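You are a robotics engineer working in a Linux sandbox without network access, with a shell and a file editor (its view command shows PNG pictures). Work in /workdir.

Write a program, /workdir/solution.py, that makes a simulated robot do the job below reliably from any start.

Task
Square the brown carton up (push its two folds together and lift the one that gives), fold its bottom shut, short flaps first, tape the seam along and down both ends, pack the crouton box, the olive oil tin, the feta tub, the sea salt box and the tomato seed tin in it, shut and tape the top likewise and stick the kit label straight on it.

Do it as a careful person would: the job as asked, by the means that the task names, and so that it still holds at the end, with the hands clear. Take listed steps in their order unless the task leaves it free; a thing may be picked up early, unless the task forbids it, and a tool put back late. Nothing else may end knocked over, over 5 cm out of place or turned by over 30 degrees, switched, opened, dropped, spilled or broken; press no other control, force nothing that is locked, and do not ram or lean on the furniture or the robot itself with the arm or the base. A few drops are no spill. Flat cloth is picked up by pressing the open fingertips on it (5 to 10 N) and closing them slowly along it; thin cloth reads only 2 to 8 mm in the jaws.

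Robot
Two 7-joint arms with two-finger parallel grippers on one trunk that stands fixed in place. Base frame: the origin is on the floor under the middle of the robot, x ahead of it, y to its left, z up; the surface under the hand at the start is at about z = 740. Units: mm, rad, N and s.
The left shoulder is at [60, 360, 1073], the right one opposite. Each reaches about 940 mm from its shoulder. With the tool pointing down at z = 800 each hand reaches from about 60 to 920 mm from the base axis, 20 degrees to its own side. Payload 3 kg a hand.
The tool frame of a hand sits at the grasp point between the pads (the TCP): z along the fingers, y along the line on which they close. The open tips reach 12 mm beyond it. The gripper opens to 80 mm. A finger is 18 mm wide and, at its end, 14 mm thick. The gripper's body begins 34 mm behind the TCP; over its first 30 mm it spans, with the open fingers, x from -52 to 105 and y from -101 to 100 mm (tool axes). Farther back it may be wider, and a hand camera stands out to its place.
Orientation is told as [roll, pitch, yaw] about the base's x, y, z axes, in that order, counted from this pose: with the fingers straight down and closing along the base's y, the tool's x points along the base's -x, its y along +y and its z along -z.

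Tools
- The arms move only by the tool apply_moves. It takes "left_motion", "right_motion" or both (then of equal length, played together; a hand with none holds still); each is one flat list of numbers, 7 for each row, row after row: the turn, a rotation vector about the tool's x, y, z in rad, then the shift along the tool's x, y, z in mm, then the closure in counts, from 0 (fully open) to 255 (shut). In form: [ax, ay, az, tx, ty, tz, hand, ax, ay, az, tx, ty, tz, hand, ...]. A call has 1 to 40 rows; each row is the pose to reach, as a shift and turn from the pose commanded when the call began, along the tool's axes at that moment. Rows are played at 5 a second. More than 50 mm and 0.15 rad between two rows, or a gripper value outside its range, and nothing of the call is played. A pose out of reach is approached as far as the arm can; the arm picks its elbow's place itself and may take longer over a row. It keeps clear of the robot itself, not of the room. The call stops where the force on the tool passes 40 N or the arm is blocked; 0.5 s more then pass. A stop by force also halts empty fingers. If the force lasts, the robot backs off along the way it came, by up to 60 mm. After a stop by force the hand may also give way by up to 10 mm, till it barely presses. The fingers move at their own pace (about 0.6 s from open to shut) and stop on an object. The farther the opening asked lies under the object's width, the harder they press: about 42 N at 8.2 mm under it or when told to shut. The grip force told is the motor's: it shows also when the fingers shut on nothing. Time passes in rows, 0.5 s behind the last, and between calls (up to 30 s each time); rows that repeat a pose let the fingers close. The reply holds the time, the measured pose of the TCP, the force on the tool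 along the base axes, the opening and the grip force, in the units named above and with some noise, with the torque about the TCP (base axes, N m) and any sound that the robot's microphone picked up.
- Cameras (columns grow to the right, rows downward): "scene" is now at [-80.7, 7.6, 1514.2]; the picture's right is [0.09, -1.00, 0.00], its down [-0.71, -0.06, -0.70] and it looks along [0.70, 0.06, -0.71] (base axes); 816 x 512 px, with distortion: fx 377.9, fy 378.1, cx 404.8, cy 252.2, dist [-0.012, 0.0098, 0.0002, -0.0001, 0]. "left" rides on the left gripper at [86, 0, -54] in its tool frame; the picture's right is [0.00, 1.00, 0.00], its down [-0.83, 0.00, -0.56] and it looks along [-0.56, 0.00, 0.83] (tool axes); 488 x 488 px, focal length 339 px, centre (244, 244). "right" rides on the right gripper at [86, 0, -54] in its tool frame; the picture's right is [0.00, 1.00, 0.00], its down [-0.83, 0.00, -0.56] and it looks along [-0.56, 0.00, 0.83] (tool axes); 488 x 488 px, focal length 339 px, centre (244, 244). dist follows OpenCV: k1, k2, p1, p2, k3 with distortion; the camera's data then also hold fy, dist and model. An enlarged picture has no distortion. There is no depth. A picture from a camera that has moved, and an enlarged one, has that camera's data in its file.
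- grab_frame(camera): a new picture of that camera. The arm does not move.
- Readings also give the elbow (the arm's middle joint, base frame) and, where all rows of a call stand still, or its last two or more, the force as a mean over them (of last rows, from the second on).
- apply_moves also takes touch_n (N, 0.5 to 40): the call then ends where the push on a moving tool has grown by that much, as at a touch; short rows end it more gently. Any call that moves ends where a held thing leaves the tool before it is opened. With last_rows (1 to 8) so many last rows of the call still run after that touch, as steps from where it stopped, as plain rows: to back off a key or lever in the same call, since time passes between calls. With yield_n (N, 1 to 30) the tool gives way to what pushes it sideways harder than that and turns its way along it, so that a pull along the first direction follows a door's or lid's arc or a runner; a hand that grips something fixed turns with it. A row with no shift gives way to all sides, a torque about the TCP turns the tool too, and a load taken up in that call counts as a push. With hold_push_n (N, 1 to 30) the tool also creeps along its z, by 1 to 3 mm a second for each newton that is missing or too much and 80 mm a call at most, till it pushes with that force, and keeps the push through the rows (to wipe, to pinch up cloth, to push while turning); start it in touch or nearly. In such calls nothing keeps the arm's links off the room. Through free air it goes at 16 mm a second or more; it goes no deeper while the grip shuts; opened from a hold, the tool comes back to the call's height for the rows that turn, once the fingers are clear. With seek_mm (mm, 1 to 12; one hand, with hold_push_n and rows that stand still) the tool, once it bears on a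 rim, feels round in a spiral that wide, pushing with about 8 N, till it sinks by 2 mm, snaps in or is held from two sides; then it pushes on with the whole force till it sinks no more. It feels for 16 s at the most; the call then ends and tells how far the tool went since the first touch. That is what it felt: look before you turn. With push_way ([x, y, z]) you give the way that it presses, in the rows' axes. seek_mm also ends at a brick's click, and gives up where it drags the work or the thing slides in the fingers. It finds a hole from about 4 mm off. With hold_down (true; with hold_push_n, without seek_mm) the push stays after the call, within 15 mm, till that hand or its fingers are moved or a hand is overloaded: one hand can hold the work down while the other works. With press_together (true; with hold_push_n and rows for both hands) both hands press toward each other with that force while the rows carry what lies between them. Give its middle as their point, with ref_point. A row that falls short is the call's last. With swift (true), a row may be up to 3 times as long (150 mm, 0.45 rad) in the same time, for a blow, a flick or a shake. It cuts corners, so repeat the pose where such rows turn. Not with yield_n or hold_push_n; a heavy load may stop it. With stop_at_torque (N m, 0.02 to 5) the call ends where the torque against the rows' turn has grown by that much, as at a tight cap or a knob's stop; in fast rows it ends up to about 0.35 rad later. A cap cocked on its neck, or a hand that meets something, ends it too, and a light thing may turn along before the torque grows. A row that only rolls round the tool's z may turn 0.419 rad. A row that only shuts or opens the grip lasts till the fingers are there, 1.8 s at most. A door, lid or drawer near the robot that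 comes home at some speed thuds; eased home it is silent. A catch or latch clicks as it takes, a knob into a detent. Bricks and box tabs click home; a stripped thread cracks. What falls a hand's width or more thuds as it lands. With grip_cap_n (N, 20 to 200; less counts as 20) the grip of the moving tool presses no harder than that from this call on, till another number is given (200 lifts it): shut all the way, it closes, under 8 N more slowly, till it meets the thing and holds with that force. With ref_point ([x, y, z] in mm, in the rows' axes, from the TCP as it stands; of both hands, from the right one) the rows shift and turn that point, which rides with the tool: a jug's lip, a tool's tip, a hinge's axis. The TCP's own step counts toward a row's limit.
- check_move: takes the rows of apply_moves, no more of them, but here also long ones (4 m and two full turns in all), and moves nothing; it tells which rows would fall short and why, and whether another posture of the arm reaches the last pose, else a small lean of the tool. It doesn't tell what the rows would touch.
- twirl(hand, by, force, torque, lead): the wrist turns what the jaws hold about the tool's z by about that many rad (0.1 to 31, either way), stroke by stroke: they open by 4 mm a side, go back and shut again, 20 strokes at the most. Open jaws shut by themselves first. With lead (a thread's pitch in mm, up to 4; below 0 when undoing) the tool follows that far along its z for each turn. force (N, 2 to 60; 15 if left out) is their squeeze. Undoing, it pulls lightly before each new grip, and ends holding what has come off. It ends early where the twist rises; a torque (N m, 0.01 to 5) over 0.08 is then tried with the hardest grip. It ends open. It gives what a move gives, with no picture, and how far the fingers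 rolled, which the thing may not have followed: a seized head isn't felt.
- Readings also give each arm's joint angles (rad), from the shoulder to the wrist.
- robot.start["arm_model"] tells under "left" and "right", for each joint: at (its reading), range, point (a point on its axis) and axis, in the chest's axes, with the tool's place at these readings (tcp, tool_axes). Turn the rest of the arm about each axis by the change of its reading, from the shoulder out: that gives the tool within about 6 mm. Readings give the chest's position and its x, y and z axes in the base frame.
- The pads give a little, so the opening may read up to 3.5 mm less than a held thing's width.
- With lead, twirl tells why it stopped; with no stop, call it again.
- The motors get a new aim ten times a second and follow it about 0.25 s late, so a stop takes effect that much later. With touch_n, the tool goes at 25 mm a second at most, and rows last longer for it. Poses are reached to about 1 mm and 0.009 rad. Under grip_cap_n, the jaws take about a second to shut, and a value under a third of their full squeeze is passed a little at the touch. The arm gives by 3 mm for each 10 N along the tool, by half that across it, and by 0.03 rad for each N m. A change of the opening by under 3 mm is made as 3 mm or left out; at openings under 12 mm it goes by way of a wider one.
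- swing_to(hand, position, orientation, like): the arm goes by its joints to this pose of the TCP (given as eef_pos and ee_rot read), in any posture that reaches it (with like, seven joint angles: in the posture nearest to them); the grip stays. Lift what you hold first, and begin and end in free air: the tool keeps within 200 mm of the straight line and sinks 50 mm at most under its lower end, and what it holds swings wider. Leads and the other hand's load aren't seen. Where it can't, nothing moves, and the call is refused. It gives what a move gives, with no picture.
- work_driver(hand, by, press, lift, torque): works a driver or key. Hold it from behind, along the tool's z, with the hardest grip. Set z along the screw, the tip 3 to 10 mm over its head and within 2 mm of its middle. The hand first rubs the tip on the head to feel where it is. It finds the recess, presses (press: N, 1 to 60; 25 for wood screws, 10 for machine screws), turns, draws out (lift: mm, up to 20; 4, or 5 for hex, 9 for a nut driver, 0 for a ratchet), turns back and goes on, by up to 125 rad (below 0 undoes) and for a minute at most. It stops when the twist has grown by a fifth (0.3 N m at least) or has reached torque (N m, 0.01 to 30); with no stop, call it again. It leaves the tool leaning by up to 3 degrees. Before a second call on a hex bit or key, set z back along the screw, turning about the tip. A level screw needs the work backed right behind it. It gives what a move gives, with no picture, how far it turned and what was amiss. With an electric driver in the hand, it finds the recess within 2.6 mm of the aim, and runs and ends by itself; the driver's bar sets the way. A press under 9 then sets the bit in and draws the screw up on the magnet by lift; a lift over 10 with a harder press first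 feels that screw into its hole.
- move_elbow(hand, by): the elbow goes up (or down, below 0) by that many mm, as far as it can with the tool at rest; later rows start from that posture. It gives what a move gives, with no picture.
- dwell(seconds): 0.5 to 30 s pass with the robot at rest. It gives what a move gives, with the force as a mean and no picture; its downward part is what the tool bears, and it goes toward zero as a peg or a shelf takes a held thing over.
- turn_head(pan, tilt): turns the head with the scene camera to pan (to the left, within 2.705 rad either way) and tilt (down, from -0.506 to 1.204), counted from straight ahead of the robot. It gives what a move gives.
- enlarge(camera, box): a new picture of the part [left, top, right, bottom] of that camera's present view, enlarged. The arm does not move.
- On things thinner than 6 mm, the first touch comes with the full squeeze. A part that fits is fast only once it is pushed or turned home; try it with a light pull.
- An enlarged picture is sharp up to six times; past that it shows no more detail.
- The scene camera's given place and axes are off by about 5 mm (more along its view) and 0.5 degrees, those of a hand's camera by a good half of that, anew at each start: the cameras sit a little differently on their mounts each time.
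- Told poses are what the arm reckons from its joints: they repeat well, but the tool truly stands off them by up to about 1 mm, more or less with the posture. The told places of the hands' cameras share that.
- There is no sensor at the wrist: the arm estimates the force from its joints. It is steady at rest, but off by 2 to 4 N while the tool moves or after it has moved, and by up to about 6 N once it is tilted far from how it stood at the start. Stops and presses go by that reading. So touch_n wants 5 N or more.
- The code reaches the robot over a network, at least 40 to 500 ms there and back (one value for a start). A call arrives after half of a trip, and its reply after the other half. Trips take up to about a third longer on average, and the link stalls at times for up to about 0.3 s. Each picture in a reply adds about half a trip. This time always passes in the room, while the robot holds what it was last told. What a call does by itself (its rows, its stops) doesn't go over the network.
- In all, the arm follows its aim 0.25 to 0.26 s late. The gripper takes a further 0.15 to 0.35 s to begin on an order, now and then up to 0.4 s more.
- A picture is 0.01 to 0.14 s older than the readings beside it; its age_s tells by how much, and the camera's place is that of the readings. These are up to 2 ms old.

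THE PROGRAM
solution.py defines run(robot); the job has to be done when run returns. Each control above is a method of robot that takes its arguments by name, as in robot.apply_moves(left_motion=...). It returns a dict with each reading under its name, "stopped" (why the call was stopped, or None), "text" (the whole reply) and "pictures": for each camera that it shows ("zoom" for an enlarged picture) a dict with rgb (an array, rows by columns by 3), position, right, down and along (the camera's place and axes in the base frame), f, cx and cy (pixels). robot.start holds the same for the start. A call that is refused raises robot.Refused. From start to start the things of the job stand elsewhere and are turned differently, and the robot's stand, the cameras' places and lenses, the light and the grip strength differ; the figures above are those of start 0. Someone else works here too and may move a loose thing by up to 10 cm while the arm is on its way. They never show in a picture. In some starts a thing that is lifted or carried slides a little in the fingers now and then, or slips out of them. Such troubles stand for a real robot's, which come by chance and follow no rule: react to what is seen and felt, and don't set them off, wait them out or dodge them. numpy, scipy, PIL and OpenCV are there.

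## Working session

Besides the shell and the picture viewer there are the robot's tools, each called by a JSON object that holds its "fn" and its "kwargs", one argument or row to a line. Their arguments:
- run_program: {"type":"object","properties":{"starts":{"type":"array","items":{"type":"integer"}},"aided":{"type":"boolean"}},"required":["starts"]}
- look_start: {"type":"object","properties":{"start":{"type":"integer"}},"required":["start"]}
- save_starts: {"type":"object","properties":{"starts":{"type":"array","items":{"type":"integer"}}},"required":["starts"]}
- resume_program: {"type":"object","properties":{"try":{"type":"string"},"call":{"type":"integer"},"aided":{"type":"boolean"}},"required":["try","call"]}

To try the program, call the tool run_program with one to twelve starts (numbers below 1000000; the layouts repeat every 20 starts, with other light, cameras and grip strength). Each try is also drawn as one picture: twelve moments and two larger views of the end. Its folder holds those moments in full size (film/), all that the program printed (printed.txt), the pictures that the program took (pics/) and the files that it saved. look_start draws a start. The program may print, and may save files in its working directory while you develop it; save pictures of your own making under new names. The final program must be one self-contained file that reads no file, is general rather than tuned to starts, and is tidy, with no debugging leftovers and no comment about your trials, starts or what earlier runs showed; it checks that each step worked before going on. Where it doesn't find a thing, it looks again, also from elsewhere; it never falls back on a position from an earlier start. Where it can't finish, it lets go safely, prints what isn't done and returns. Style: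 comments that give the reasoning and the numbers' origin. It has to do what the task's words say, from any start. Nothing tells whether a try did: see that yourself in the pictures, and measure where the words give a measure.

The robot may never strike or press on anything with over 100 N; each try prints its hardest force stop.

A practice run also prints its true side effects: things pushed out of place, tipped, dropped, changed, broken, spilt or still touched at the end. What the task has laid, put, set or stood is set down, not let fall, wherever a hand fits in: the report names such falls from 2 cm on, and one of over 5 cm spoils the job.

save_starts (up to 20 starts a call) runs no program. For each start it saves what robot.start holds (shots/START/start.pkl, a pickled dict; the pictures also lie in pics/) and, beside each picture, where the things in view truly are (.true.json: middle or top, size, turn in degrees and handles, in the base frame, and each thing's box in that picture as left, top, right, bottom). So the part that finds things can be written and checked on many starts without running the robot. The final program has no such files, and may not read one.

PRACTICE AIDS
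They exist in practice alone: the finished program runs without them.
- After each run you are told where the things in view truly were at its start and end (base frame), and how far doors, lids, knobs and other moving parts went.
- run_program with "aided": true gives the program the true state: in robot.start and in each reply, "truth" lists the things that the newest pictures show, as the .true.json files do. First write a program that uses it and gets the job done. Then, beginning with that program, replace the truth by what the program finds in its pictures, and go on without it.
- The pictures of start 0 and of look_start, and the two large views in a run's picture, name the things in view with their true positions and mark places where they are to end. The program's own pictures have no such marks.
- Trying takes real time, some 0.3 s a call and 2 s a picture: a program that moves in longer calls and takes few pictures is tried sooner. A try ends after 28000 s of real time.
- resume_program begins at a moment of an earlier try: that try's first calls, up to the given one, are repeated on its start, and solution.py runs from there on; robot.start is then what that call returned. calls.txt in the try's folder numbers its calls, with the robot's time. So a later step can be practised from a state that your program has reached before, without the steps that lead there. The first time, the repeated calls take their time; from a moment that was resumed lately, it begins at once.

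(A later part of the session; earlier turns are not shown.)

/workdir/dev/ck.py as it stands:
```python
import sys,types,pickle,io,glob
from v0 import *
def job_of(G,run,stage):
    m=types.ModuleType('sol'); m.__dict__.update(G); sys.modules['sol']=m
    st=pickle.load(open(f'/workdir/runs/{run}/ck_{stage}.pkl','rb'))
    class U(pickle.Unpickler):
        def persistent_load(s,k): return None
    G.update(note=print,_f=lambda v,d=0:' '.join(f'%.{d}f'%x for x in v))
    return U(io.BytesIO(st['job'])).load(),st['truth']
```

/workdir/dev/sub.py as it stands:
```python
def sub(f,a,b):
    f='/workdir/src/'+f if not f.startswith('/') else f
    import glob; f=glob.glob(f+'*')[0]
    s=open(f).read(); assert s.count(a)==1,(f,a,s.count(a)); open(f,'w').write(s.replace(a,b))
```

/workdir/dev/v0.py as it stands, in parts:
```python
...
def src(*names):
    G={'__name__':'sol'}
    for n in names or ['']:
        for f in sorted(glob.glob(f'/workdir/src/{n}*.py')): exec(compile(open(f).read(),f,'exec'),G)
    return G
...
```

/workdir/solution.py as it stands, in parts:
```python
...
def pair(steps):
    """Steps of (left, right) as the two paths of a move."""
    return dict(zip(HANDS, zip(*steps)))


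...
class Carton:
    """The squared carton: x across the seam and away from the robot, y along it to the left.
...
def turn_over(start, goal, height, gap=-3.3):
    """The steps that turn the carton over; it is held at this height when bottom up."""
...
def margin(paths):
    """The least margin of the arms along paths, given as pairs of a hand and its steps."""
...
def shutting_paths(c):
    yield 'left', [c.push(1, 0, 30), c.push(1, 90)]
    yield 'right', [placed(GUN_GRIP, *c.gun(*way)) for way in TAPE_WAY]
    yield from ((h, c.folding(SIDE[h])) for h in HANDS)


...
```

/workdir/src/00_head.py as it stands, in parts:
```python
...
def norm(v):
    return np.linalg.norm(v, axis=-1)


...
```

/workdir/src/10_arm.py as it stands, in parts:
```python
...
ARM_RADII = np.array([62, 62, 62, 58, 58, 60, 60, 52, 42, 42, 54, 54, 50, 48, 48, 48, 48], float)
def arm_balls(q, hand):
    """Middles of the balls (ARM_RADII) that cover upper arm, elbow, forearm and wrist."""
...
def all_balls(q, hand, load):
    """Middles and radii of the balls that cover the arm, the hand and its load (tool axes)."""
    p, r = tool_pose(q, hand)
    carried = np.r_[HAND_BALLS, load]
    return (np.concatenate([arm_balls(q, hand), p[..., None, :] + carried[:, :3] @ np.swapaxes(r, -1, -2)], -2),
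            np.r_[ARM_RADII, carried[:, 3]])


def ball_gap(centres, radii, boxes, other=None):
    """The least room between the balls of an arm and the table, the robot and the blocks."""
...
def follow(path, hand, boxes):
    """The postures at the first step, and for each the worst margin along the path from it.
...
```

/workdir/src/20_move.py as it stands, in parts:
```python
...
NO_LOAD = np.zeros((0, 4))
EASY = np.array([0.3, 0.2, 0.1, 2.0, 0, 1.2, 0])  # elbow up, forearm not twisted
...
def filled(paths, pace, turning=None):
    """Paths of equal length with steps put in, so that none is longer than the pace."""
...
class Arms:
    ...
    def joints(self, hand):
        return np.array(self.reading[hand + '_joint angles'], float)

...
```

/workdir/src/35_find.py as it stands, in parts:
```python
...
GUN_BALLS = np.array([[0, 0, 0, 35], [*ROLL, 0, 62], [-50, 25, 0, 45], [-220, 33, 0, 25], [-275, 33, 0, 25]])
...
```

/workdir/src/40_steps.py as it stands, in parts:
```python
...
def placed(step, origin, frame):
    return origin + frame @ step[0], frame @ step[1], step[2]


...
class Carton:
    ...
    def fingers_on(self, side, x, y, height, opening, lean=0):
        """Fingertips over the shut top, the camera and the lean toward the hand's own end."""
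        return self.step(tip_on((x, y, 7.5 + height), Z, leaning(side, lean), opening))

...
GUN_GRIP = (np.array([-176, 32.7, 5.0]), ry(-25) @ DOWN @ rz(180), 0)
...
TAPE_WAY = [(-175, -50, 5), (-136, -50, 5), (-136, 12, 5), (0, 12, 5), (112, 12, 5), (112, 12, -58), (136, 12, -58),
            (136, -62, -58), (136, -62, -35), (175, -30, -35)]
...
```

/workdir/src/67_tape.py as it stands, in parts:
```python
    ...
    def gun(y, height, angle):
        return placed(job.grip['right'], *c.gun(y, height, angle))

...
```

```bash
cd /workdir; dev/lg 080_start16 186 204 230; echo; dev/lg 080_start13 95 125 200 | grep -v "grab\|hand<"; cat src/70_pack.py src/60_erect.py
```

```text
186 lay_tape<attempt<tape<attempt t307 l:609 58 942 F -2 -3 17 o64 r:681 -200 1058 F 0 -2 -2 o22
187 lay_tape<attempt<tape<attempt t309 l:609 58 942 F -2 -3 17 o64 r:678 -190 1058 F 2 -6 -2 o22 heard: rip
188 lay_tape<attempt<tape<attempt t309 l:609 58 942 F -2 -3 17 o64 r:678 -188 1059 F 1 -6 -2 o22
# wall -129.0 -45.0 F -1 -6 -2 T -0.8 0.1 0.3 | -3 -2 17 1 False
189 lay_tape<attempt<tape<attempt t313 l:609 58 942 F -3 -3 17 o64 r:670 -163 1113 F 0 -1 -3 o22 heard: rip, rip
# corner -105.0 9.5 F -0 -1 -3 T -0.0 -0.0 0.4 | -4 -2 17 3 False
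190 press<lay_tape<attempt<tape<attempt t314 l:609 58 942 F -3 -3 17 o64 r:670 -164 1112 F 0 -2 3 o22
191 press<lay_tape<attempt<tape<attempt t315 l:609 58 942 F -3 -3 17 o64 r:670 -164 1112 F 0 -2 4 o22
# top -105.0 7.1 F -0 -2 4 T 0.2 -0.1 0.4 | -4 -2 17 3 False
192 lay_tape<attempt<tape<attempt t318 l:609 58 942 F -3 -3 17 o64 r:646 -82 1113 F -0 -3 4 o22 heard: rip, rip
193 nudge<lay_tape<attempt<tape<attempt t319 l:607 58 946 F -3 -2 -2 o64 r:646 -82 1112 F -0 -3 5 o22
194 ease<lay_tape<attempt<tape<attempt t320 l:576 163 1056 F -2 -3 -2 o64 r:646 -82 1112 F -0 -2 5 o22
195 swing<go<stand_by<lay_tape<attempt<tape<attempt t322 l:517 361 1080 F -1 -2 -1 o64 r:646 -82 1112 F -1 -1 4 o22
196 swing<go<stand_by<lay_tape<attempt<tape<attempt t324 l:380 540 1100 F 2 -3 -1 o64 r:646 -82 1112 F -1 -1 5 o22
197 go<stand_by<lay_tape<attempt<tape<attempt t326 l:380 540 1100 F 1 -1 -1 o80 r:646 -82 1112 F -1 -0 5 o22
198 lay_tape<attempt<tape<attempt t329 l:380 541 1100 F 0 -1 -2 o80 r:610 45 1112 F 0 -2 5 o22 heard: rip, rip
# end 112.0 7.1 F -1 -2 5 T 0.2 0.1 0.2 | -0 -1 -2 7 False
199 lay_tape<attempt<tape<attempt t335 l:380 541 1100 F -0 -1 -2 o80 r:560 219 1078 F -1 -1 -2 o22
200 swing<go<lay_tape<attempt<tape<attempt t338 l:635 260 1217 F 0 -1 -2 o80 r:560 219 1078 F -0 -1 -2 o22
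201 swing<go<lay_tape<attempt<tape<attempt t340 l:684 -43 1012 F 1 -1 -1 o80 r:560 219 1078 F -1 -0 -1 o22
202 go<lay_tape<attempt<tape<attempt t341 l:685 -41 1012 F 1 -2 -2 o17 r:560 219 1078 F -1 -1 -2 o22
203 lay_tape<attempt<tape<attempt t343 l:685 -43 952 F 2 -2 -0 o17 r:560 219 1078 F -1 -0 -2 o22
204 lay_tape<attempt<tape<attempt t345 l:684 -43 947 F 2 -0 -1 o17 r:560 219 1078 F -1 -0 -2 o22

95 press<drag<draw_out<pick<set_aside<attempt<make_room<square_up<attempt t150 l:455 265 784 F -2 0 9 o12 r:560 -190 1100 F 2 -1 1 o80
96 drag<draw_out<pick<set_aside<attempt<make_room<square_up<attempt t151 l:455 265 784 F -2 0 9 o12 r:560 -190 1100 F 2 -1 1 o80
97 nudge<drag<draw_out<pick<set_aside<attempt<make_room<square_up<attempt t153 l:454 265 793 F -1 1 -0 o11 r:560 -190 1100 F 1 -1 1 o80
98 nudge<drag<draw_out<pick<set_aside<attempt<make_room<square_up<attempt t154 l:454 265 884 F -0 0 -0 o11 r:560 -190 1100 F 2 1 -1 o80
99 swing<go<draw_out<pick<set_aside<attempt<make_room<square_up<attempt t156 l:455 266 876 F -1 -0 0 o11 r:560 -190 1100 F 2 1 -1 o80
100 swing<go<draw_out<pick<set_aside<attempt<make_room<square_up<attempt t158 l:455 265 868 F 0 0 1 o11 r:560 -190 1100 F 2 -0 -1 o80
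101 swing<go<draw_out<pick<set_aside<attempt<make_room<square_up<attempt t160 l:455 265 861 F -1 1 0 o11 r:560 -190 1100 F 2 -0 -0 o80
102 swing<go<draw_out<pick<set_aside<attempt<make_room<square_up<attempt t162 l:455 265 854 F -1 0 -1 o11 r:560 -190 1100 F 2 -1 -1 o80
103 go<draw_out<pick<set_aside<attempt<make_room<square_up<attempt t163 l:455 265 854 F -1 0 -1 o11 r:560 -190 1100 F 2 -1 -1 o80
105 drag<draw_out<pick<set_aside<attempt<make_room<square_up<attempt t165 l:453 266 798 F -0 1 0 o11 r:560 -190 1100 F 1 -2 0 o80
106 drag<draw_out<pick<set_aside<attempt<make_room<square_up<attempt t167 l:452 266 788 F -1 0 0 o11 r:560 -190 1100 F 1 -1 0 o80
107 press<drag<draw_out<pick<set_aside<attempt<make_room<square_up<attempt t168 l:453 266 786 F -1 0 1 o11 r:560 -190 1100 F 1 -1 0 o80
108 press<drag<draw_out<pick<set_aside<attempt<make_room<square_up<attempt t169 l:452 266 784 F -1 -1 0 o11 r:560 -190 1100 F 1 -1 0 o80
109 press<drag<draw_out<pick<set_aside<attempt<make_room<square_up<attempt t170 l:452 266 784 F -2 -0 4 o12 r:560 -190 1100 F 1 -1 0 o80
110 press<drag<draw_out<pick<set_aside<attempt<make_room<square_up<attempt t171 l:452 266 784 F -3 -0 6 o12 r:560 -190 1100 F 1 -1 0 o80
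111 drag<draw_out<pick<set_aside<attempt<make_room<square_up<attempt t172 l:452 266 784 F -3 -0 6 o12 r:560 -190 1100 F 1 -1 0 o80
112 nudge<drag<draw_out<pick<set_aside<attempt<make_room<square_up<attempt t173 l:452 266 794 F -1 0 -0 o11 r:560 -190 1100 F 1 -1 0 o80
113 nudge<drag<draw_out<pick<set_aside<attempt<make_room<square_up<attempt t174 l:452 266 884 F -1 -1 -1 o11 r:560 -190 1100 F 1 0 0 o80
114 swing<go<draw_out<pick<set_aside<attempt<make_room<square_up<attempt t176 l:453 266 854 F -1 0 0 o11 r:560 -190 1100 F 2 -0 1 o80
115 go<draw_out<pick<set_aside<attempt<make_room<square_up<attempt t177 l:454 267 854 F -2 0 -1 o11 r:560 -190 1100 F 1 -0 1 o80
117 drag<draw_out<pick<set_aside<attempt<make_room<square_up<attempt t179 l:453 267 798 F 0 -0 0 o11 r:560 -190 1100 F 2 1 2 o80
118 drag<draw_out<pick<set_aside<attempt<make_room<square_up<attempt t180 l:453 266 788 F -0 0 1 o11 r:560 -190 1100 F 2 1 2 o80
119 press<drag<draw_out<pick<set_aside<attempt<make_room<square_up<attempt t181 l:453 266 786 F -0 0 1 o11 r:560 -190 1100 F 2 1 2 o80
120 press<drag<draw_out<pick<set_aside<attempt<make_room<square_up<attempt t182 l:453 266 784 F -0 1 2 o11 r:560 -190 1100 F 2 1 2 o80
121 press<drag<draw_out<pick<set_aside<attempt<make_room<square_up<attempt t183 l:453 266 784 F -1 0 4 o12 r:560 -190 1100 F 2 1 2 o80
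122 press<drag<draw_out<pick<set_aside<attempt<make_room<square_up<attempt t184 l:453 266 784 F -1 1 6 o12 r:560 -190 1100 F 2 -0 2 o80
123 drag<draw_out<pick<set_aside<attempt<make_room<square_up<attempt t186 l:453 266 784 F -1 1 6 o12 r:560 -190 1100 F 2 -0 2 o80
124 nudge<drag<draw_out<pick<set_aside<attempt<make_room<square_up<attempt t187 l:453 266 794 F -0 1 -1 o11 r:560 -190 1100 F 2 1 2 o80
125 nudge<drag<draw_out<pick<set_aside<attempt<make_room<square_up<attempt t188 l:453 266 884 F -0 0 -0 o11 r:560 -190 1100 F 1 1 1 o80
# FAILED in square_up call 125 Unfinished('cannot pick up the sea salt box') ['attempt:1642', 'square_up:1945', 'make_room:1916', 'attempt:1642', 'set_aside:1869', 'pick:1863']


# ---------------------------------------------------------------------------------------------
# Turning the carton upright and packing it

def turn_upright(job):
    arms, c = job.arms, job.carton
    job.look_round()
    height, before, after = job.room.for_turning(np.r_[c.xy, c.yaw])
    note('turn', height, *[f'[{_f(c.place)}] {c.cost:.0f} {c.hinder or ""}' for c in (before, after)])  # DEV
    for name in GOODS:
        if name in before.hinder | after.hinder:
            job.attempt(set_aside, name, np.r_[before.zone, after.zone])
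    goal = Carton(after.place[:2], after.place[2], False, -c.skew)

    def grip(gap, up=0):
        return wall_grip(np.r_[c.xy, height + up], c.yaw, 0, gap)

    job.go(**pair([grip(18, 130)] + turn_over(c, goal, height)))
    if job.see_carton(HANDS) > 7:
        job.look_at_carton(job.carton)
        raise Stopped('the carton has been moved')
    job.carton = c
    arms.move(25, **pair([grip(18, 35)]))
    arms.move(**pair([grip(12), grip(6)]))
    free = {h: arms.force(h) for h in HANDS}
    arms.move(CREEP, **pair([grip(-3.3)]))
    note('wall grip', [_f((arms.force(h) - free[h]) @ c.frame) for h in HANDS])  # DEV
    *way, stood = turn_over(c, goal, height)
    arms.move(18, **pair(way + [[shifted(s, 35 * Z) for s in stood]]))
    arms.move(**pair([[shifted(s, 8 * Z) for s in stood]]))
    arms.move(CREEP, **pair([stood]))
    apart = {h: SIDE[h] * goal.frame @ Y for h in HANDS}
    arms.nudge(6, **{h: 18 * apart[h] for h in HANDS})
    arms.nudge(25, **{h: 130 * Z + 20 * apart[h] for h in HANDS})
    job.look_at_carton(goal)


FLOOR = TABLE + 2 * CARD  # on the short flaps; between them the floor is one layer lower
RIM = TABLE + 98  # the underside of the short flaps when they are shut
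LOWEST = TABLE + 44  # with the grasp point any lower, the wrist would sit on the open flaps


def see_packed(job, name, hand):
    """Look down into the carton for one of the goods, and note where it lies in it."""
    job.packed.pop(name, None)
    looks = [job.carton.inside(y, CARRY_LEVEL, 80) for y in (-35, 35)]  # two pictures tell how high it lies
    job.go(**{hand: looks})
    views = [job.eyes.hand(hand)]
    job.arms.move(25, **{hand: looks[1:]})
    job.see_carton([hand])
    c, views = job.carton, views + job.views[:1]
    walls = [standing(np.multiply(out, (SHORT / 2 + 60, LONG / 2 + 60)), 0, (*(420 - 300 * np.abs(out)), 185))
             for out in ((1, 0), (-1, 0), (0, 1), (0, -1))]  # thick, to shut out all that lies round the carton
    others = [c.box(b) for b in walls + list(job.packed.values())]
    box = find_good(name, views, near(c.xy, 150), others, FLOOR - 2)
    if box:
        job.packed[name] = Box((box.centre - np.r_[c.xy, 0]) @ c.frame, c.frame.T @ box.axes, 2 * box.half)
    t = _P.truth[name]; note('packed', name, name in job.packed and _f([*job.packed[name].centre, job.packed[name].yaw(), 2 * job.packed[name].half[2]]), 'true', _f((np.array(t['centre']) - c.origin * (1, 1, 0)) @ c.frame), round(t['yaw'] - c.yaw), t['tilt'])  # DEV
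    return name in job.packed


def push_to_end(job, hand, end, box):
    """The hand is too long to reach the ends; but jaws that open behind a thing push it there."""
    arms, c = job.arms, job.carton
    width, over = 2 * box.half[1], top_of(box) + 20
    arms.move(20, **{hand: [c.inside(0, over + 20, arms.aim[hand][2])]})
    arms.jaws(cap=200, **{hand: 0})
    arms.move(**{hand: [c.inside(-end * 26, over, 0, -end * 10)]})
    if not arms.move(touch=9, **{hand: [c.inside(-end * 26, LOWEST, 0, -end * 10)]}):
        last = end * (LONG / 2 - 4 - width - 54)  # a finger's outer face is 54 from the middle of the open jaws
        arms.move(6, **{hand: [c.inside(0, LOWEST, 0)] + [c.inside(last * u, LOWEST, 80 * u) for u in np.linspace(0, 1, 12)]})
        arms.move(6, **{hand: [c.inside(0, LOWEST + 5, 60)]})
    return standing((26, end * (LONG / 2 - 4 - width / 2)), 0, 2 * box.half, FLOOR)


def lower_in(job, hand, end):
    """Set the thing down in the middle, on what lies there, or a little toward an end. Returns its block."""
    arms, held = job.arms, job.grip[hand]
    floor = max([FLOOR - CARD * (end == 0)] + [top_of(b) for b in job.packed.values()
                                              if b.distance(np.array([26, end * 20, b.centre[2]])) < 12])
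    level = max(LOWEST, floor + held.centre[2] + held.half[2])
    c = job.come_to_carton(lambda c: {hand: [c.inside(0, CARRY_LEVEL, 0), c.inside(0, level, 0)]})
    arms.move(25, **{hand: [c.inside(0, TABLE + 180, 0)]})
    # Its fingers may have let the thing slide down, so the hand feels for the floor.
    if not arms.move(touch=9, **{hand: [c.inside(0, level + 24, 0), c.inside(end * 20, level + 10, 0, end * 9)]}):
        arms.move(CREEP, touch=7, **{hand: [c.inside(end * 20, level, 0, end * 9)]})
    note('lowered', 'level %.1f' % level, _f(arms.pose(hand)[0], 1), _f(arms.force(hand) @ c.frame), _f(arms.joints(hand), 1))  # DEV
    if arms.pose(hand)[0][2] > level + 19:
        raise Stopped('something is in the way in the carton')
    job.let_go(hand, 2 * held.half[1] + 12)
    return standing((26, end * 28), 0, 2 * held.half, floor)


def put_in(job, name, end):
    """Pack one of the goods, unless it is there already, and see that it lies where it should."""
    arms, hand = job.arms, hand_for(job.seen[name])
    job.stand_by(*[h for h in HANDS if h != hand and abs(arms.aim[h][0][1]) < 400])
    lost = name not in job.room.things and name not in job.held.values()
    if not (lost and see_packed(job, name, hand)):
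        hand = pick(job, name)
        box = lower_in(job, hand, end)
        if end:
            box = push_to_end(job, hand, end, box)
        arms.move(20, **{hand: [job.carton.inside(0, z, arms.aim[hand][2]) for z in (top_of(box) + 30, CARRY_LEVEL)]})
        if not see_packed(job, name, hand):
            raise Stopped(f'the {name} is not in the carton')
    if top_of(job.packed[name]) > RIM:
        raise Unfinished(f'the {name} stands too high in the carton')


def pack(job):
    """The two long things go to the ends; the other three are stacked between them, 90 mm high."""
    for name, end in zip(GOODS, (1, -1, 0, 0, 0)):
        if name not in job.packed:
            job.attempt(put_in, name, end)


# ---------------------------------------------------------------------------------------------
# Squaring the carton up

def slide_flat(job, goal):
    """Draw the flat carton to the goal with both hands, pressing on it where they reach best."""
    def paths(x, y):
        places = np.linspace(job.seen['flat carton'], goal, 5)
        return pair([[placed(((x, y + s * 100, TABLE + 24), leaning(s, 0), FOLD_OPENING), np.r_[p[:2], 0], rz(p[2]))
                      for s in (1, -1)] for p in places])

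    def worth(spot):
        way = paths(*spot)
        return (min(margin(way.items()), 0.2) + min(gap_to(job.blocks('flat carton'), *way['left'], *way['right']), 14) / 50
                - norm(spot) / 5000)

    spot = max(itertools.product((0, -80), (0, 70, -70)), key=worth)
    job.go(**{h: [shifted(path[0], 90 * Z), *path] for h, path in paths(*spot).items()})
    if job.look('flat carton', HANDS) < 15:
        drag(job.arms, 7, **paths(*spot))
        job.put('flat carton', goal)


def make_room(job):
    """Choose the places of the whole job, clear them, and slide the flat carton to the first one."""
    flat, room = job.seen['flat carton'], job.room.without('flat carton')
    squaring = room.for_squaring(flat)
    room = room.without(*squaring.hinder)
    _, before, after = room.for_turning()
    tube = room.without(*before.hinder, *after.hinder).for_tube(before.place)
    job.tube_place, job.work_place = tube.place, before.place
    choices = squaring, before, after, tube
    note('plan', *[f'[{_f(c.place)}] {c.cost:.0f} {c.hinder or ""}' for c in choices], 'flat', _f(flat))  # DEV
    for name in GOODS:
        if any(name in c.hinder for c in choices):
            job.attempt(set_aside, name, np.concatenate([c.zone for c in choices]))
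    if norm(squaring.place - flat) > 0:
        slide_flat(job, squaring.place)


def open_tube(job):
    """Push the folds together till the tube is at its stop, and hold it by its short walls."""
    arms, flat = job.arms, job.seen['flat carton']
    arms.move(25, **pair([folds(flat, 2, 8, 60), folds(flat, 2, 8, 12)]))
    arms.move(CREEP, **pair([folds(flat, 2, 8), folds(flat, 2)]))
    try:
        arms.move(**pair([folds(flat, angle) for angle in np.linspace(2, 30, 12)]))
    except Stopped:
        return False
    arms.move(**pair([folds(flat, angle) for angle in np.linspace(34, 126, 24)]))
    middle = np.r_[flat[:2], TABLE + 175] + rz(flat[2]) @ (0, 50, 0)
    arms.move(**pair([tube_grip(middle, rz(flat[2]), 8)]))
    free = {h: arms.force(h) for h in HANDS}
    arms.move(CREEP, **pair([tube_grip(middle, rz(flat[2]), -4)]))
    note('tube grip', [_f((arms.force(h) - free[h]) @ rz(flat[2])) for h in HANDS])  # DEV
    return True


def square_up(job):
    """Open the flat carton and stand it on its top flaps."""
    arms = job.arms
    if job.carton:
        return
    for _ in range(5):
        make_room(job)
        flat, (*xy, yaw) = job.seen['flat carton'], job.tube_place
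        job.go(**pair([folds(flat, 2, 8, 110)] + [folds(flat, angle) for angle in (2, 55, 90, 126)]
                      + tube_turn(xy, yaw) + tube_release(xy, yaw)))
        moved = job.look('flat carton', HANDS)
        note('flat', _f(job.seen['flat carton'], 1), 'moved %.1f' % moved, true_carton())  # DEV
        if moved > 9:
            continue
        if open_tube(job):
            break
        arms.move(**pair([folds(flat, 2, 8, 5), folds(flat, 2, 8, 110)]))
    else:
        raise Unfinished('the carton does not open')
    job.remove('flat carton')
    arms.nudge(**{h: 60 * Z for h in HANDS})
    arms.move(15, **pair(tube_turn(xy, yaw)))
    stood, *away = tube_release(xy, yaw)
    arms.move(20, rest=0, **pair([[shifted(s, 14 * Z) for s in stood]]))
    arms.move(CREEP, **pair([stood]))
    # Let go, the tube springs back to about 103 degrees.
    job.carton = Carton(xy, yaw - 43, True, 13)
    arms.move(**pair(away[:2]))
    arms.ease(FAST, **pair(away[2:]))


def carry_square(job, goal):
    """Take the carton by its short flaps, pull it square and set it down at the goal."""
    arms, c = job.arms, job.carton

    def grips(carton, opening, up=0):
        return [carton.short_flap_grip(SIDE[h], opening, up) for h in HANDS]

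    now = np.r_[c.xy, c.yaw, c.skew]
    way = [Carton(x[:2], x[2], c.bottom_up, x[3]) for x in np.linspace(now, np.r_[goal, 0], 8)]
    job.go(**pair([grips(c, 48, 60), grips(c, 48), grips(way[-1], 48)]))
    arms.jaws(rest=0, cap=200, left=48, right=48)
    arms.move(20, **pair([grips(c, 48)]))
    arms.jaws(left=0, right=0)
    if all(1 < arms.opening(h) < 6 for h in HANDS):
        arms.move(**pair([grips(there, 0, 9) for there in way]))
        arms.move(CREEP, **pair([grips(way[-1], 0)]))
        job.carton = way[-1]
    arms.jaws(left=40, right=40)
    arms.nudge(25, left=60 * Z, right=60 * Z)


def stand_square(job):
    for _ in range(4):
        c = job.look_at_carton(job.carton, (10, 5, 5, 4))
        if abs(c.skew) < 2.5 and norm((np.r_[c.xy, c.yaw] - job.work_place) * (1, 1, 2)) < 12:
            return
        carry_square(job, job.work_place)
    raise Unfinished('the carton does not stay square')
```

```bash
cd /workdir; sed -n '2174,2178p' solution.py; dev/lg 080_start16 205 212 200; grep -h "^# plan\|^# turn" runs/080_start*/log.txt | cut -c1-200; cat > /tmp/t1.py <<'EOF'
from ck import *
import time
G=src(); globals().update(G)
for run in ('080_start18','080_start19','080_start7'):
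    job,T=job_of(G,run,'turn_upright'); c=job.carton
    print(run,c.xy.round(),round(c.yaw))
    print(' shutting',[round(margin([p]),2) for p in shutting_paths(c)])
    for h in (850,865,880):
        for goal in ((575,-60,18),(*c.xy,c.yaw),(610,0,20)):
            g=Carton(goal[:2],goal[2],False)
            print(' ',h,np.round(goal),[round(margin([p]),2) for p in pair(turn_over(c,g,h)).items()])
EOF
./py /tmp/t1.py
```

```text
    job.go(left=holds)
    arms.move(20, left=[shifted(holds[1], 10 * Z)])
    free = {'left': arms.force('left')}
    arms.move(CREEP, left=[holds[1]])
    arms.press(18, 11, free, left=-Z)
205 press<lay_tape<attempt<tape<attempt t346 l:684 -43 947 F 2 -0 -1 o17 r:560 219 1078 F -1 -0 -2 o22
206 press<lay_tape<attempt<tape<attempt t347 l:684 -43 947 F 2 -0 -1 o17 r:560 219 1078 F -1 -0 -2 o22
207 press<lay_tape<attempt<tape<attempt t348 l:684 -43 947 F 2 -0 -1 o17 r:560 219 1078 F -1 -0 -2 o22
208 press<lay_tape<attempt<tape<attempt t348 l:684 -43 947 F 2 -0 -1 o17 r:560 219 1078 F -1 -0 -2 o22
# AGAIN lay_tape out of reach ['lay_tape:2178', 'press:455', 'move:435']
209 withdraw<attempt<tape<attempt t351 l:684 -43 947 F 3 -0 -1 o17 r:560 219 1078 F -1 -0 -2 o22
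210 ease<withdraw<attempt<tape<attempt t351 l:684 -43 947 F 2 -0 -1 o17 r:560 219 1078 F -1 -0 -2 o22
211 ease<withdraw<attempt<tape<attempt t352 l:684 -43 947 F 2 -0 -1 o17 r:560 219 1078 F -1 -0 -2 o22
212 ease<withdraw<attempt<tape<attempt t355 l:685 -43 997 F 0 -2 -2 o17 r:560 219 1078 F -1 -0 -2 o22
# plan [622 -200 0] 270 {'feta tub', 'tomato seed tin'} [590 -180 20] 13  [650 -120 25] 22  [590 -180 30] 15  flat 742 -240 0
# plan [530 -80 0] 171 {'sea salt box'} [570 -160 20] 11  [590 -120 20] 92  [550 -140 30] 16  flat 470 -80 0
# plan [458 56 -8] 241 {'crouton box'} [530 -80 25] 37  [570 -20 25] 43  [490 -60 30] 37  flat 438 -24 2
# turn 850 [531 -78 26] 36  [590 -20 25] 24 
# plan [589 -25 4] 59  [630 -20 15] 16  [610 -40 20] 18  [610 -40 30] 16  flat 609 -65 4
# plan [542 -14 0] 152 {'feta tub'} [590 20 15] 10  [630 -60 20] 14  [590 20 30] 15  flat 502 -74 1
# plan [536 -18 -0] 0  [590 20 15] 10  [630 -60 20] 14  [590 20 30] 15  flat 536 -18 -0
# turn 850 [589 19 18] 66  [630 -60 20] 14 
# plan [589 40 8] 150 {'crouton box'} [610 20 20] 12  [630 40 15] 19  [590 20 30] 16  flat 629 0 5
# plan [520 119 0] 16  [610 60 20] 15  [630 80 20] 26  [590 60 30] 16  flat 520 119 0
# plan [496 101 0] 154 {'crouton box'} [610 20 20] 12  [590 100 20] 33  [590 20 30] 16  flat 496 41 25
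# plan [497 98 2] 17  [610 20 20] 12  [590 100 20] 33  [590 20 30] 16  flat 497 98 2
080_start18 [609.  25.] 23
 shutting [np.float64(0.64), np.float64(0.27), np.float64(-0.02), np.float64(0.5)]
  850 [575 -60  18] [np.float64(0.53), np.float64(0.63)]
  850 [609.  25.  23.] [np.float64(0.52), np.float64(0.63)]
  850 [610   0  20] [np.float64(0.55), np.float64(0.63)]
  865 [575 -60  18] [np.float64(0.48), np.float64(0.48)]
  865 [609.  25.  23.] [np.float64(0.48), np.float64(0.48)]
  865 [610   0  20] [np.float64(0.48), np.float64(0.48)]
  880 [575 -60  18] [np.float64(0.33), np.float64(0.33)]
  880 [609.  25.  23.] [np.float64(0.33), np.float64(0.33)]
  880 [610   0  20] [np.float64(0.33), np.float64(0.33)]
080_start19 [612.  63.] 24
 shutting [np.float64(0.64), np.float64(0.33), np.float64(-0.07), np.float64(0.54)]
  850 [575 -60  18] [np.float64(0.52), np.float64(0.63)]
  850 [612.  63.  24.] [np.float64(0.5), np.float64(0.63)]
  850 [610   0  20] [np.float64(0.54), np.float64(0.63)]
  865 [575 -60  18] [np.float64(0.48), np.float64(0.48)]
  865 [612.  63.  24.] [np.float64(0.48), np.float64(0.48)]
  865 [610   0  20] [np.float64(0.48), np.float64(0.48)]
  880 [575 -60  18] [np.float64(0.33), np.float64(0.33)]
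  880 [612.  63.  24.] [np.float64(0.33), np.float64(0.33)]
  880 [610   0  20] [np.float64(0.33), np.float64(0.33)]
080_start7 [610.  23.] 23
 shutting [np.float64(0.64), np.float64(0.27), np.float64(-0.02), np.float64(0.49)]
  850 [575 -60  18] [np.float64(0.53), np.float64(0.63)]
  850 [610.  23.  23.] [np.float64(0.52), np.float64(0.63)]
  850 [610   0  20] [np.float64(0.56), np.float64(0.63)]
  865 [575 -60  18] [np.float64(0.48), np.float64(0.48)]
  865 [610.  23.  23.] [np.float64(0.48), np.float64(0.48)]
  865 [610   0  20] [np.float64(0.48), np.float64(0.48)]
  880 [575 -60  18] [np.float64(0.33), np.float64(0.33)]
  880 [610.  23.  23.] [np.float64(0.33), np.float64(0.33)]
  880 [610   0  20] [np.float64(0.33), np.float64(0.33)]
```

```bash
cd /workdir; ls runs/080_start16 | head -20; sed -n '200,203p' runs/080_start16/calls.txt | cut -c1-400; dev/lg 080_start16 170 178 150; cat src/65_shut.py
```

```text
calls.txt
ck_shut_bottom.pkl
ck_square_up.pkl
ck_stand_square.pkl
ck_survey.pkl
ck_tape_bottom.pkl
f0615_fail.png
film
film.png
log.txt
pics
printed.txt
solution.py
views.pk
views.pkl
200 338.1 s swing_to
201 340.2 s swing_to
202 341.6 s apply_moves
203 343.7 s apply_moves
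170 swing<go<come_to_carton<lay_tape<attempt<tape<attempt t288 l:581 163 1087 F -0 -1 -2 o80 r:680 -272 1043 F 1 -1 -3 o22
171 swing<go<come_to_carton<lay_tape<attempt<tape<attempt t289 l:581 163 1087 F 1 -1 -1 o80 r:688 -232 1182 F -0 -1 -2 o22
172 go<come_to_carton<lay_tape<attempt<tape<attempt t290 l:581 164 1087 F 1 -1 -1 o80 r:688 -230 1183 F -0 -1 -2 o22
173 swing<go<come_to_carton<lay_tape<attempt<tape<attempt t291 l:585 79 1076 F -1 -0 1 o80 r:688 -230 1183 F -0 -1 -2 o22 [tape INr 29 -16 19 -55 1 -2
174 swing<go<come_to_carton<lay_tape<attempt<tape<attempt t293 l:609 58 1064 F -3 -3 1 o80 r:688 -230 1183 F -0 -1 -2 o22
175 go<come_to_carton<lay_tape<attempt<tape<attempt t294 l:608 58 1065 F -2 -1 -0 o64 r:688 -230 1183 F -0 -1 -2 o22
176 hand<see_carton<come_to_carton<lay_tape<attempt<tape<attempt 
177 hand<see_carton<come_to_carton<lay_tape<attempt<tape<attempt 
178 scene<see_carton<come_to_carton<lay_tape<attempt<tape<attempt 
# carton 630 -16 16.8 -0.4 51 47 89 90 False q0.59 TRUE C 547 -41 876 y-73 t90 bbf=46 btf=2 bw=90 fbf=51 lbf=87 lw=90 rbf=88 rw=90
# gun grip -0.7 -1.9 -1.1 q0.61
# gun off -0.7 -0.6 -0.7 | handle -1.1 -1.1 -2.0 True


# ---------------------------------------------------------------------------------------------
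# Folding the flaps

def fold_flaps(job):
    """Fold the short flaps, then the long ones over them.

    A long flap jams on the short ones' side edges unless these are right down, and all spring back.
    So each hand holds a short flap down with one finger while its jaws bend the near long flap over.
    """
    arms, c = job.arms, job.come_to_carton(lambda c: {h: c.folding(SIDE[h]) for h in HANDS})

    def both(*pose, **more):
        return [c.straddle(SIDE[h], *pose, **more) for h in HANDS]

    def edge(hand, opening, roll, **more):
        return c.straddle(SIDE[hand], 89.5, 22.5, opening, roll, **more)

    def unhook(hand):
        """The inner finger is wedged between the two flaps. Drawn upward, it would take the carton along."""
        step = edge(hand, 14, 38)
        arms.move(rest=3, **{hand: [step, shifted(step, 4 * SIDE[hand] * step[1][:, 1])]})
        arms.move(5, **{hand: [edge(hand, 14, 38, up=8, out=14)]})

    arms.jaws(rest=0, cap=200, left=24, right=24)
    arms.move(25, **pair([both(0, 35, 24, gap=35)]))
    arms.move(**pair([both(0, 35, 24, gap=6)] + [both(a, 35, 24) for a in range(0, 26, 5)]))
    arms.jaws(left=7, right=7)
    arms.move(**pair([both(a, np.interp(a, (25, 70, 89.5), (35, 19, 22.5)), 7) for a in np.linspace(30, 89.5, 13)]))
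    arms.jaws(left=0, right=0)
    arms.move(**pair([both(89.5, 22.5, 0, roll) for roll in np.linspace(0, 38, 11)]))
    # The long flap now holds the short ones. The left hand takes it higher up and bends it further.
    unhook('left')
    arms.move(left=[edge('left', 22, 37, up=20, out=14), edge('left', 22, 36, up=42)])
    arms.jaws(left=0)
    unhook('right')
    arms.move(right=[edge('right', 22, 37, up=25, out=50)])
    arms.move(left=[shifted(edge('left', 0, roll, up=42), -1.5 * Z) for roll in (40, 45, 50, 55)])
    # The right hand takes the flap over, shuts it, and pins the carton down against the next push.
    c.flaps[:] = 54, 0, 88, 88
    arms.nudge(25, right=c.frame @ (0, -20, 70))
    job.go(right=[shifted(c.push(-1, 53, 30), 75 * Z), c.push(-1, 53), c.push(-1, 90)])
    arms.move(25, right=[c.push(-1, 53, 25)])
    arms.move(right=[c.push(-1, 53, gap) for gap in (8, 4, 0)])
    arms.jaws(left=22)
    arms.move(left=[edge('left', 22, 54, up=42, out=50)])
    arms.move(right=[c.push(-1, a) for a in range(55, 91, 5)] + [c.push(-1, 90, gap) for gap in (-3, -6)])
    c.flaps[0] = 90
    arms.nudge(25, left=c.frame @ (0, 20, 70))
    job.go(left=[shifted(c.push(1, 0, 20), 70 * Z), c.push(1, 0), c.push(1, 90)])
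    arms.move(25, left=[c.push(1, 0, 20)])
    arms.move(left=[c.push(1, 0, 6)] + [c.push(1, a) for a in range(0, 91, 5)] + [c.push(1, 90, -3)])
    arms.move(**pair([[c.push(SIDE[h], a) for h in HANDS] for a in range(88, 29, -5)]))
    arms.move(25, **{h: [shifted(c.push(SIDE[h], 30, 15), c.frame @ (0, SIDE[h] * 40, 80))] for h in HANDS})


def shut(job):
    """Creased to 90 degrees, the long flaps spring back half way; that keeps the short ones down."""
    fold_flaps(job)
    job.look_at_carton(job.carton.with_flaps(CREASED), (7, 4, 1, 7))


def shut_bottom(job):
    shut(job)


def shut_top(job):
    job.look_at_carton(job.carton)
    shut(job)
```

```bash
cd /workdir; cat > /tmp/e.py <<'EOF'
from sub import sub
sub('10_', '''def follow(path, hand, boxes):
    """The postures at the first step, and for each the worst margin along the path from it.

    Like the robot, it takes each step with the least turn of the joints. The margin is the distance
    from the joints' limits in rad, or the arm's room in units of 100 mm.
    """''', '''def follow(path, hand, boxes=(), other=None):
    """The postures at the first step, the worst margin along the path from each, and those at its end.

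    Like the robot, it takes each step with the least turn of the joints. The margin is the distance
    from the joints' limits in rad, or the arm's room from the blocks and the other arm in units of 100 mm.
    """''')
sub('10_', '''ball_gap(arm_balls(q, hand), ARM_RADII, boxes) / 100,
                                   1 - 20 * norm(miss)])
    return first, worst''', '''1 - 20 * norm(miss),
                                   ball_gap(arm_balls(q, hand), ARM_RADII, boxes, other) / 100])
    return first, worst, q''')
sub('20_', 'q, margin = follow(filled([path], 60, 0.25)[0], hand, boxes)', 'q, margin, _ = follow(filled([path], 60, 0.25)[0], hand, boxes)')
sub('45_', "follow(filled([path], 80, 0.3)[0], hand, ())[1]", "follow(filled([path], 80, 0.3)[0], hand)[1]")
EOF
./py /tmp/e.py; cat > /tmp/t1.py <<'EOF'
from ck import *
import time
G=src(); globals().update(G)
np.set_printoptions(precision=2,suppress=True,linewidth=200)
load=np.c_[(GUN_BALLS[:, :3] - GUN_GRIP[0]) @ GUN_GRIP[1], GUN_BALLS[:, 3]]
def study(c,verbose=False,lean=0,x=45,y=-50):
    path=[placed(GUN_GRIP,*c.gun(*w)) for w in [(-175,80,5)]+TAPE_WAY]
    q,m,_=follow(filled([path],60,.25)[0],'right')
    if not len(q): return -1,-1
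    w=np.minimum(m,.3)+2*np.minimum(m,.15)-.04*norm(q-EASY); i=w.argmax()
    qe=follow(filled([path[:7]],60,.25)[0],'right')[2][i]
    other=all_balls(qe,'right',load)
    holds=[c.fingers_on(1,x,y,h,17,lean) for h in (70,-8)]
    ql,ml,qle=follow(filled([holds],60,.25)[0],'left',(),other)
    if verbose:
        print('right',q[i],m[i],qe)
        g0=ball_gap(*all_balls(ql,'left',NO_LOAD),[],other); g1=ball_gap(*all_balls(qle,'left',NO_LOAD),[],other)
        m0=follow(filled([holds],60,.25)[0],'left')[1]
        for k in np.argsort(-m0)[::max(1,len(ql)//25)]: print(ql[k],'%.2f %.2f'%(m0[k],ml[k]),round(g0[k]),round(g1[k]))
    return m[i],ml.max(initial=-1)
if __name__=='__main__':
  study(Carton((630,-16),16.8,True),True)
  for bu in (True,False):
    for yaw in (10,20,30):
        print(bu,yaw,'y=',list(range(-180,141,40)))
        for x in range(490,691,40):
            print(x,' '.join('%5.2f/%5.2f'%study(Carton((x,y),yaw,bu)) for y in range(-180,141,40)))
EOF
time ./py /tmp/t1.py
```

```text
real	0m0.396s
user	0m0.553s
sys	0m0.031s
```

```bash
cd /workdir; sed -i "s/^if __name__=='__main__':/if 1:/" /tmp/t1.py; time ./py /tmp/t1.py
```

```text
right [-1.36  0.86  1.69  2.11 -1.93  0.38  1.26] 0.3310432856825116 [ 0.29  0.82  1.04  1.66 -2.12  1.53  0.96]
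[ 0.56  0.69  0.02  1.21 -0.01  1.24 -0.7 ] 0.90 0.26 32 26
[ 0.64  0.69 -0.11  1.21  0.07  1.25 -0.74] 0.90 0.25 28 25
[ 0.48  0.7   0.14  1.2  -0.1   1.25 -0.66] 0.90 0.23 38 23
[ 0.73  0.7  -0.24  1.2   0.16  1.25 -0.78] 0.90 0.23 23 24
[ 0.39  0.71  0.27  1.2  -0.18  1.25 -0.62] 0.90 0.17 38 17
[ 0.81  0.72 -0.36  1.2   0.25  1.26 -0.82] 0.90 0.17 20 17
[ 0.31  0.73  0.4   1.2  -0.27  1.27 -0.58] 0.89 0.08 35 8
[ 0.89  0.74 -0.48  1.2   0.34  1.28 -0.86] 0.89 0.09 13 9
[ 0.24  0.75  0.52  1.2  -0.36  1.28 -0.54] 0.89 -0.00 31 0
[ 0.96  0.78 -0.61  1.19  0.43  1.3  -0.9 ] 0.89 -0.04 4 -4
[ 0.16  0.79  0.64  1.19 -0.46  1.3  -0.5 ] 0.87 -0.09 27 -9
[ 1.03  0.82 -0.73  1.18  0.53  1.32 -0.94] 0.84 -0.18 -5 -18
[ 0.1   0.83  0.76  1.18 -0.55  1.33 -0.46] 0.83 -0.18 23 -18
[ 1.09  0.87 -0.85  1.18  0.63  1.35 -0.98] 0.79 -0.33 -14 -33
[ 0.04  0.88  0.89  1.17 -0.66  1.37 -0.42] 0.78 -0.26 19 -26
[ 1.15  0.93 -0.98  1.17  0.74  1.4  -1.02] 0.73 -0.49 -22 -49
[-0.02  0.95  1.02  1.16 -0.77  1.41 -0.38] 0.71 -0.35 12 -35
[ 1.19  1.   -1.11  1.16  0.87  1.45 -1.06] 0.66 -0.65 -35 -65
[-1.95 -1.    2.03  1.16  0.87  1.45 -1.06] 0.66 -0.65 -35 -65
[-2.   -0.93  2.16  1.17  0.74  1.4  -1.02] 0.65 -0.49 -22 -49
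[-0.06  1.02  1.16  1.15 -0.9   1.47 -0.34] 0.63 -0.43 1 -43
[ 1.23  1.09 -1.27  1.15  1.01  1.52 -1.1 ] 0.56 -0.77 -53 -77
[-1.91 -1.09  1.87  1.15  1.01  1.52 -1.1 ] 0.56 -0.77 -53 -77
[-2.05 -0.87  2.29  1.18  0.63  1.35 -0.98] 0.53 -0.33 -14 -33
[-0.1   1.13  1.32  1.14 -1.06  1.54 -0.3 ] 0.52 -0.53 -12 -53
[ 1.26  1.23 -1.46  1.13  1.22  1.62 -1.14] 0.42 -0.84 -75 -70
[-1.88 -1.23  1.68  1.13  1.22  1.62 -1.14] 0.42 -0.84 -75 -70
[-2.11 -0.82  2.41  1.18  0.53  1.32 -0.94] 0.41 -0.18 -5 -18
[-0.12  1.28  1.54  1.13 -1.3   1.67 -0.26] 0.36 -0.62 -32 -62
[-2.18 -0.78  2.53  1.19  0.43  1.3  -0.9 ] 0.30 -0.04 4 -4
[-2.25 -0.74  2.66  1.2   0.34  1.28 -0.86] 0.18 0.09 13 9
[-2.33 -0.72  2.78  1.2   0.25  1.26 -0.82] 0.06 0.06 20 17
[-2.83 -0.73 -2.75  1.2  -0.27  1.27 -0.58] 0.03 0.03 35 8
[-0.04  1.63  2.04  1.13 -1.84  1.97 -0.26] -0.02 -0.72 -68 -72
[ 1.16  1.68 -2.12  1.13  1.93  2.01 -1.14] -0.07 -0.70 -70 -18
[-1.98 -1.68  1.02  1.13  1.93  2.01 -1.14] -0.07 -0.70 -70 -18
True 10 y= [-180, -140, -100, -60, -20, 20, 60, 100, 140]
490  0.21/ 0.05  0.16/ 0.23  0.13/ 0.07  0.21/ 0.11  0.24/ 0.15  0.25/ 0.18  0.28/ 0.14 -0.23/ 0.21 -0.65/ 0.52
530  0.21/-0.11  0.16/-0.01  0.22/ 0.08  0.27/ 0.14  0.30/ 0.19  0.31/ 0.22  0.31/ 0.32 -0.86/ 0.80 -16.63/ 0.82
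570  0.15/-1.00  0.24/-0.06  0.26/ 0.02  0.34/ 0.10  0.34/ 0.16  0.32/ 0.25  0.27/ 0.33 -2.05/ 0.66 -8.35/ 0.24
610  0.25/-1.00  0.31/-1.00  0.36/-0.15  0.35/ 0.03  0.33/ 0.17  0.31/ 0.30 -0.05/ 0.40 -0.43/ 0.88 -35.85/ 0.70
650  0.32/-1.00  0.38/-1.00  0.37/-1.00  0.35/-0.10  0.33/ 0.11  0.32/ 0.28 -3.19/ 0.71 -4.76/ 0.74 -6.52/ 0.77
690  0.39/-1.00  0.32/-1.00  0.31/-1.00  0.30/-1.00  0.32/-1.00  0.05/ 0.20 -0.36/ 0.35 -15.40/ 0.47 -39.53/-0.00
True 20 y= [-180, -140, -100, -60, -20, 20, 60, 100, 140]
490  0.18/ 0.02  0.09/ 0.20  0.19/ 0.34  0.16/ 0.27  0.24/ 0.30  0.12/ 0.31 -0.08/ 0.14 -0.17/ 0.06 -0.11/ 0.16
530  0.22/-0.16  0.13/ 0.07  0.16/ 0.19  0.22/ 0.26  0.30/ 0.30  0.35/ 0.38  0.29/ 0.28  0.23/ 0.26  0.20/ 0.34
570  0.24/-1.00  0.21/-0.12  0.23/ 0.14  0.29/ 0.22  0.36/ 0.31  0.35/ 0.36  0.33/ 0.45  0.32/ 0.46 -0.07/ 0.55
610  0.22/-1.00  0.26/-1.00  0.30/-0.13  0.34/ 0.12  0.34/ 0.30  0.34/ 0.42  0.31/ 0.47  0.33/ 0.57 -1.69/ 0.80
650  0.23/-1.00  0.34/-1.00  0.41/-1.00  0.35/-0.13  0.31/ 0.09  0.30/ 0.29  0.33/ 0.46  0.30/ 0.62  0.07/ 0.83
690  0.39/-1.00  0.39/-1.00  0.46/-1.00  0.46/-1.00  0.38/-1.00  0.37/ 0.01  0.36/ 0.27 -0.40/ 0.58 -1.40/ 0.68
True 30 y= [-180, -140, -100, -60, -20, 20, 60, 100, 140]
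490  0.24/ 0.12  0.31/ 0.19  0.22/ 0.28  0.13/ 0.41  0.18/ 0.41  0.26/ 0.46  0.02/ 0.42 -0.30/ 0.29 -0.52/ 0.10
530  0.13/-0.02  0.18/ 0.07  0.24/ 0.18  0.19/ 0.31  0.23/ 0.42  0.30/ 0.48  0.27/ 0.43  0.02/ 0.29 -0.14/ 0.13
570  0.10/-1.00  0.17/-0.09  0.20/ 0.04  0.25/ 0.21  0.30/ 0.34  0.33/ 0.47  0.32/ 0.50  0.30/ 0.39  0.25/ 0.34
610  0.27/-1.00  0.10/-1.00  0.13/-0.17  0.32/ 0.03  0.41/ 0.22  0.41/ 0.35  0.40/ 0.50  0.37/ 0.58  0.38/ 0.57
650  0.26/-1.00  0.28/-1.00  0.36/-1.00  0.42/-0.24  0.35/ 0.01  0.38/ 0.20  0.49/ 0.36  0.51/ 0.51  0.50/ 0.64
690  0.28/-1.00  0.33/-1.00  0.49/-1.00  0.51/-1.00  0.53/-1.00  0.25/-0.09  0.49/ 0.15  0.47/ 0.31  0.42/ 0.45
False 10 y= [-180, -140, -100, -60, -20, 20, 60, 100, 140]
490  0.16/ 0.02  0.15/-0.08  0.11/-0.01  0.11/ 0.11  0.12/ 0.19  0.14/ 0.21  0.16/ 0.28 -0.96/ 0.82 -1.21/ 0.80
530  0.21/-0.10  0.17/-0.07  0.14/ 0.01  0.13/ 0.12  0.13/ 0.19  0.15/ 0.27  0.18/ 0.36 -7.06/ 0.85 -8.13/ 0.84
570  0.22/-0.19  0.18/-0.07  0.16/ 0.02  0.15/ 0.14  0.15/ 0.22  0.17/ 0.33  0.01/ 0.40 -1.83/ 0.87 -9.34/-0.03
610  0.24/-1.00  0.21/-0.28  0.18/ 0.01  0.16/ 0.09  0.17/ 0.20  0.18/ 0.31 -0.81/ 0.85 -1.81/ 0.89 -15.84/ 0.75
650  0.26/-1.00  0.23/-1.00  0.20/-1.00  0.19/ 0.00  0.19/ 0.18  0.19/ 0.35 -0.48/ 0.53 -3.84/ 0.66 -23.51/ 0.67
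690  0.29/-1.00  0.26/-1.00  0.23/-1.00  0.21/-1.00  0.22/ 0.07 -0.82/ 0.40 -3.41/ 0.74 -43.30/ 0.45 -26.15/ 0.11
False 20 y= [-180, -140, -100, -60, -20, 20, 60, 100, 140]
490  0.11/ 0.14  0.19/ 0.23  0.21/ 0.26  0.17/ 0.24  0.14/ 0.25  0.12/ 0.30 -0.08/ 0.40 -0.17/ 0.44 -0.11/ 0.47
530  0.21/ 0.07  0.26/ 0.18  0.22/ 0.22  0.19/ 0.29  0.17/ 0.33  0.15/ 0.39  0.16/ 0.45  0.17/ 0.47 -0.18/ 0.51
570  0.27/-0.18  0.28/ 0.10  0.25/ 0.21  0.22/ 0.29  0.19/ 0.34  0.18/ 0.40  0.18/ 0.47  0.19/ 0.49 -1.09/ 0.85
610  0.31/-1.00  0.31/-0.19  0.27/ 0.12  0.25/ 0.25  0.22/ 0.32  0.21/ 0.43  0.20/ 0.50  0.21/ 0.55 -0.01/ 0.68
650  0.34/-1.00  0.33/-1.00  0.31/-1.00  0.28/ 0.18  0.26/ 0.29  0.24/ 0.40  0.23/ 0.52 -0.04/ 0.60 -1.12/ 0.70
690  0.30/-1.00  0.37/-1.00  0.34/-1.00  0.30/-1.00  0.30/ 0.01  0.28/ 0.35  0.27/ 0.54 -15.32/ 0.71 -2.32/ 0.65
False 30 y= [-180, -140, -100, -60, -20, 20, 60, 100, 140]
490  0.04/ 0.25  0.14/ 0.35  0.21/ 0.40  0.26/ 0.41  0.23/ 0.41  0.20/ 0.41  0.02/ 0.44 -0.30/ 0.45 -0.52/ 0.47
530  0.15/ 0.14  0.21/ 0.26  0.26/ 0.37  0.29/ 0.45  0.26/ 0.45  0.24/ 0.45  0.22/ 0.46  0.02/ 0.47 -0.14/ 0.52
570  0.15/-0.09  0.28/ 0.13  0.30/ 0.32  0.31/ 0.40  0.30/ 0.47  0.27/ 0.47  0.25/ 0.48  0.24/ 0.51  0.23/ 0.56
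610  0.20/-1.00  0.28/-0.15  0.33/ 0.12  0.35/ 0.32  0.34/ 0.44  0.31/ 0.50  0.30/ 0.51  0.28/ 0.55  0.27/ 0.62
650  0.14/-1.00  0.21/-1.00  0.27/-0.29  0.35/ 0.09  0.38/ 0.30  0.35/ 0.47  0.32/ 0.57  0.30/ 0.63  0.30/ 0.67
690  0.07/-1.00  0.21/-1.00  0.18/-1.00  0.23/-1.00  0.32/-0.03  0.39/ 0.24  0.33/ 0.41  0.33/ 0.58  0.36/ 0.64
real	0m27.272s
user	0m27.352s
sys	0m0.112s
```

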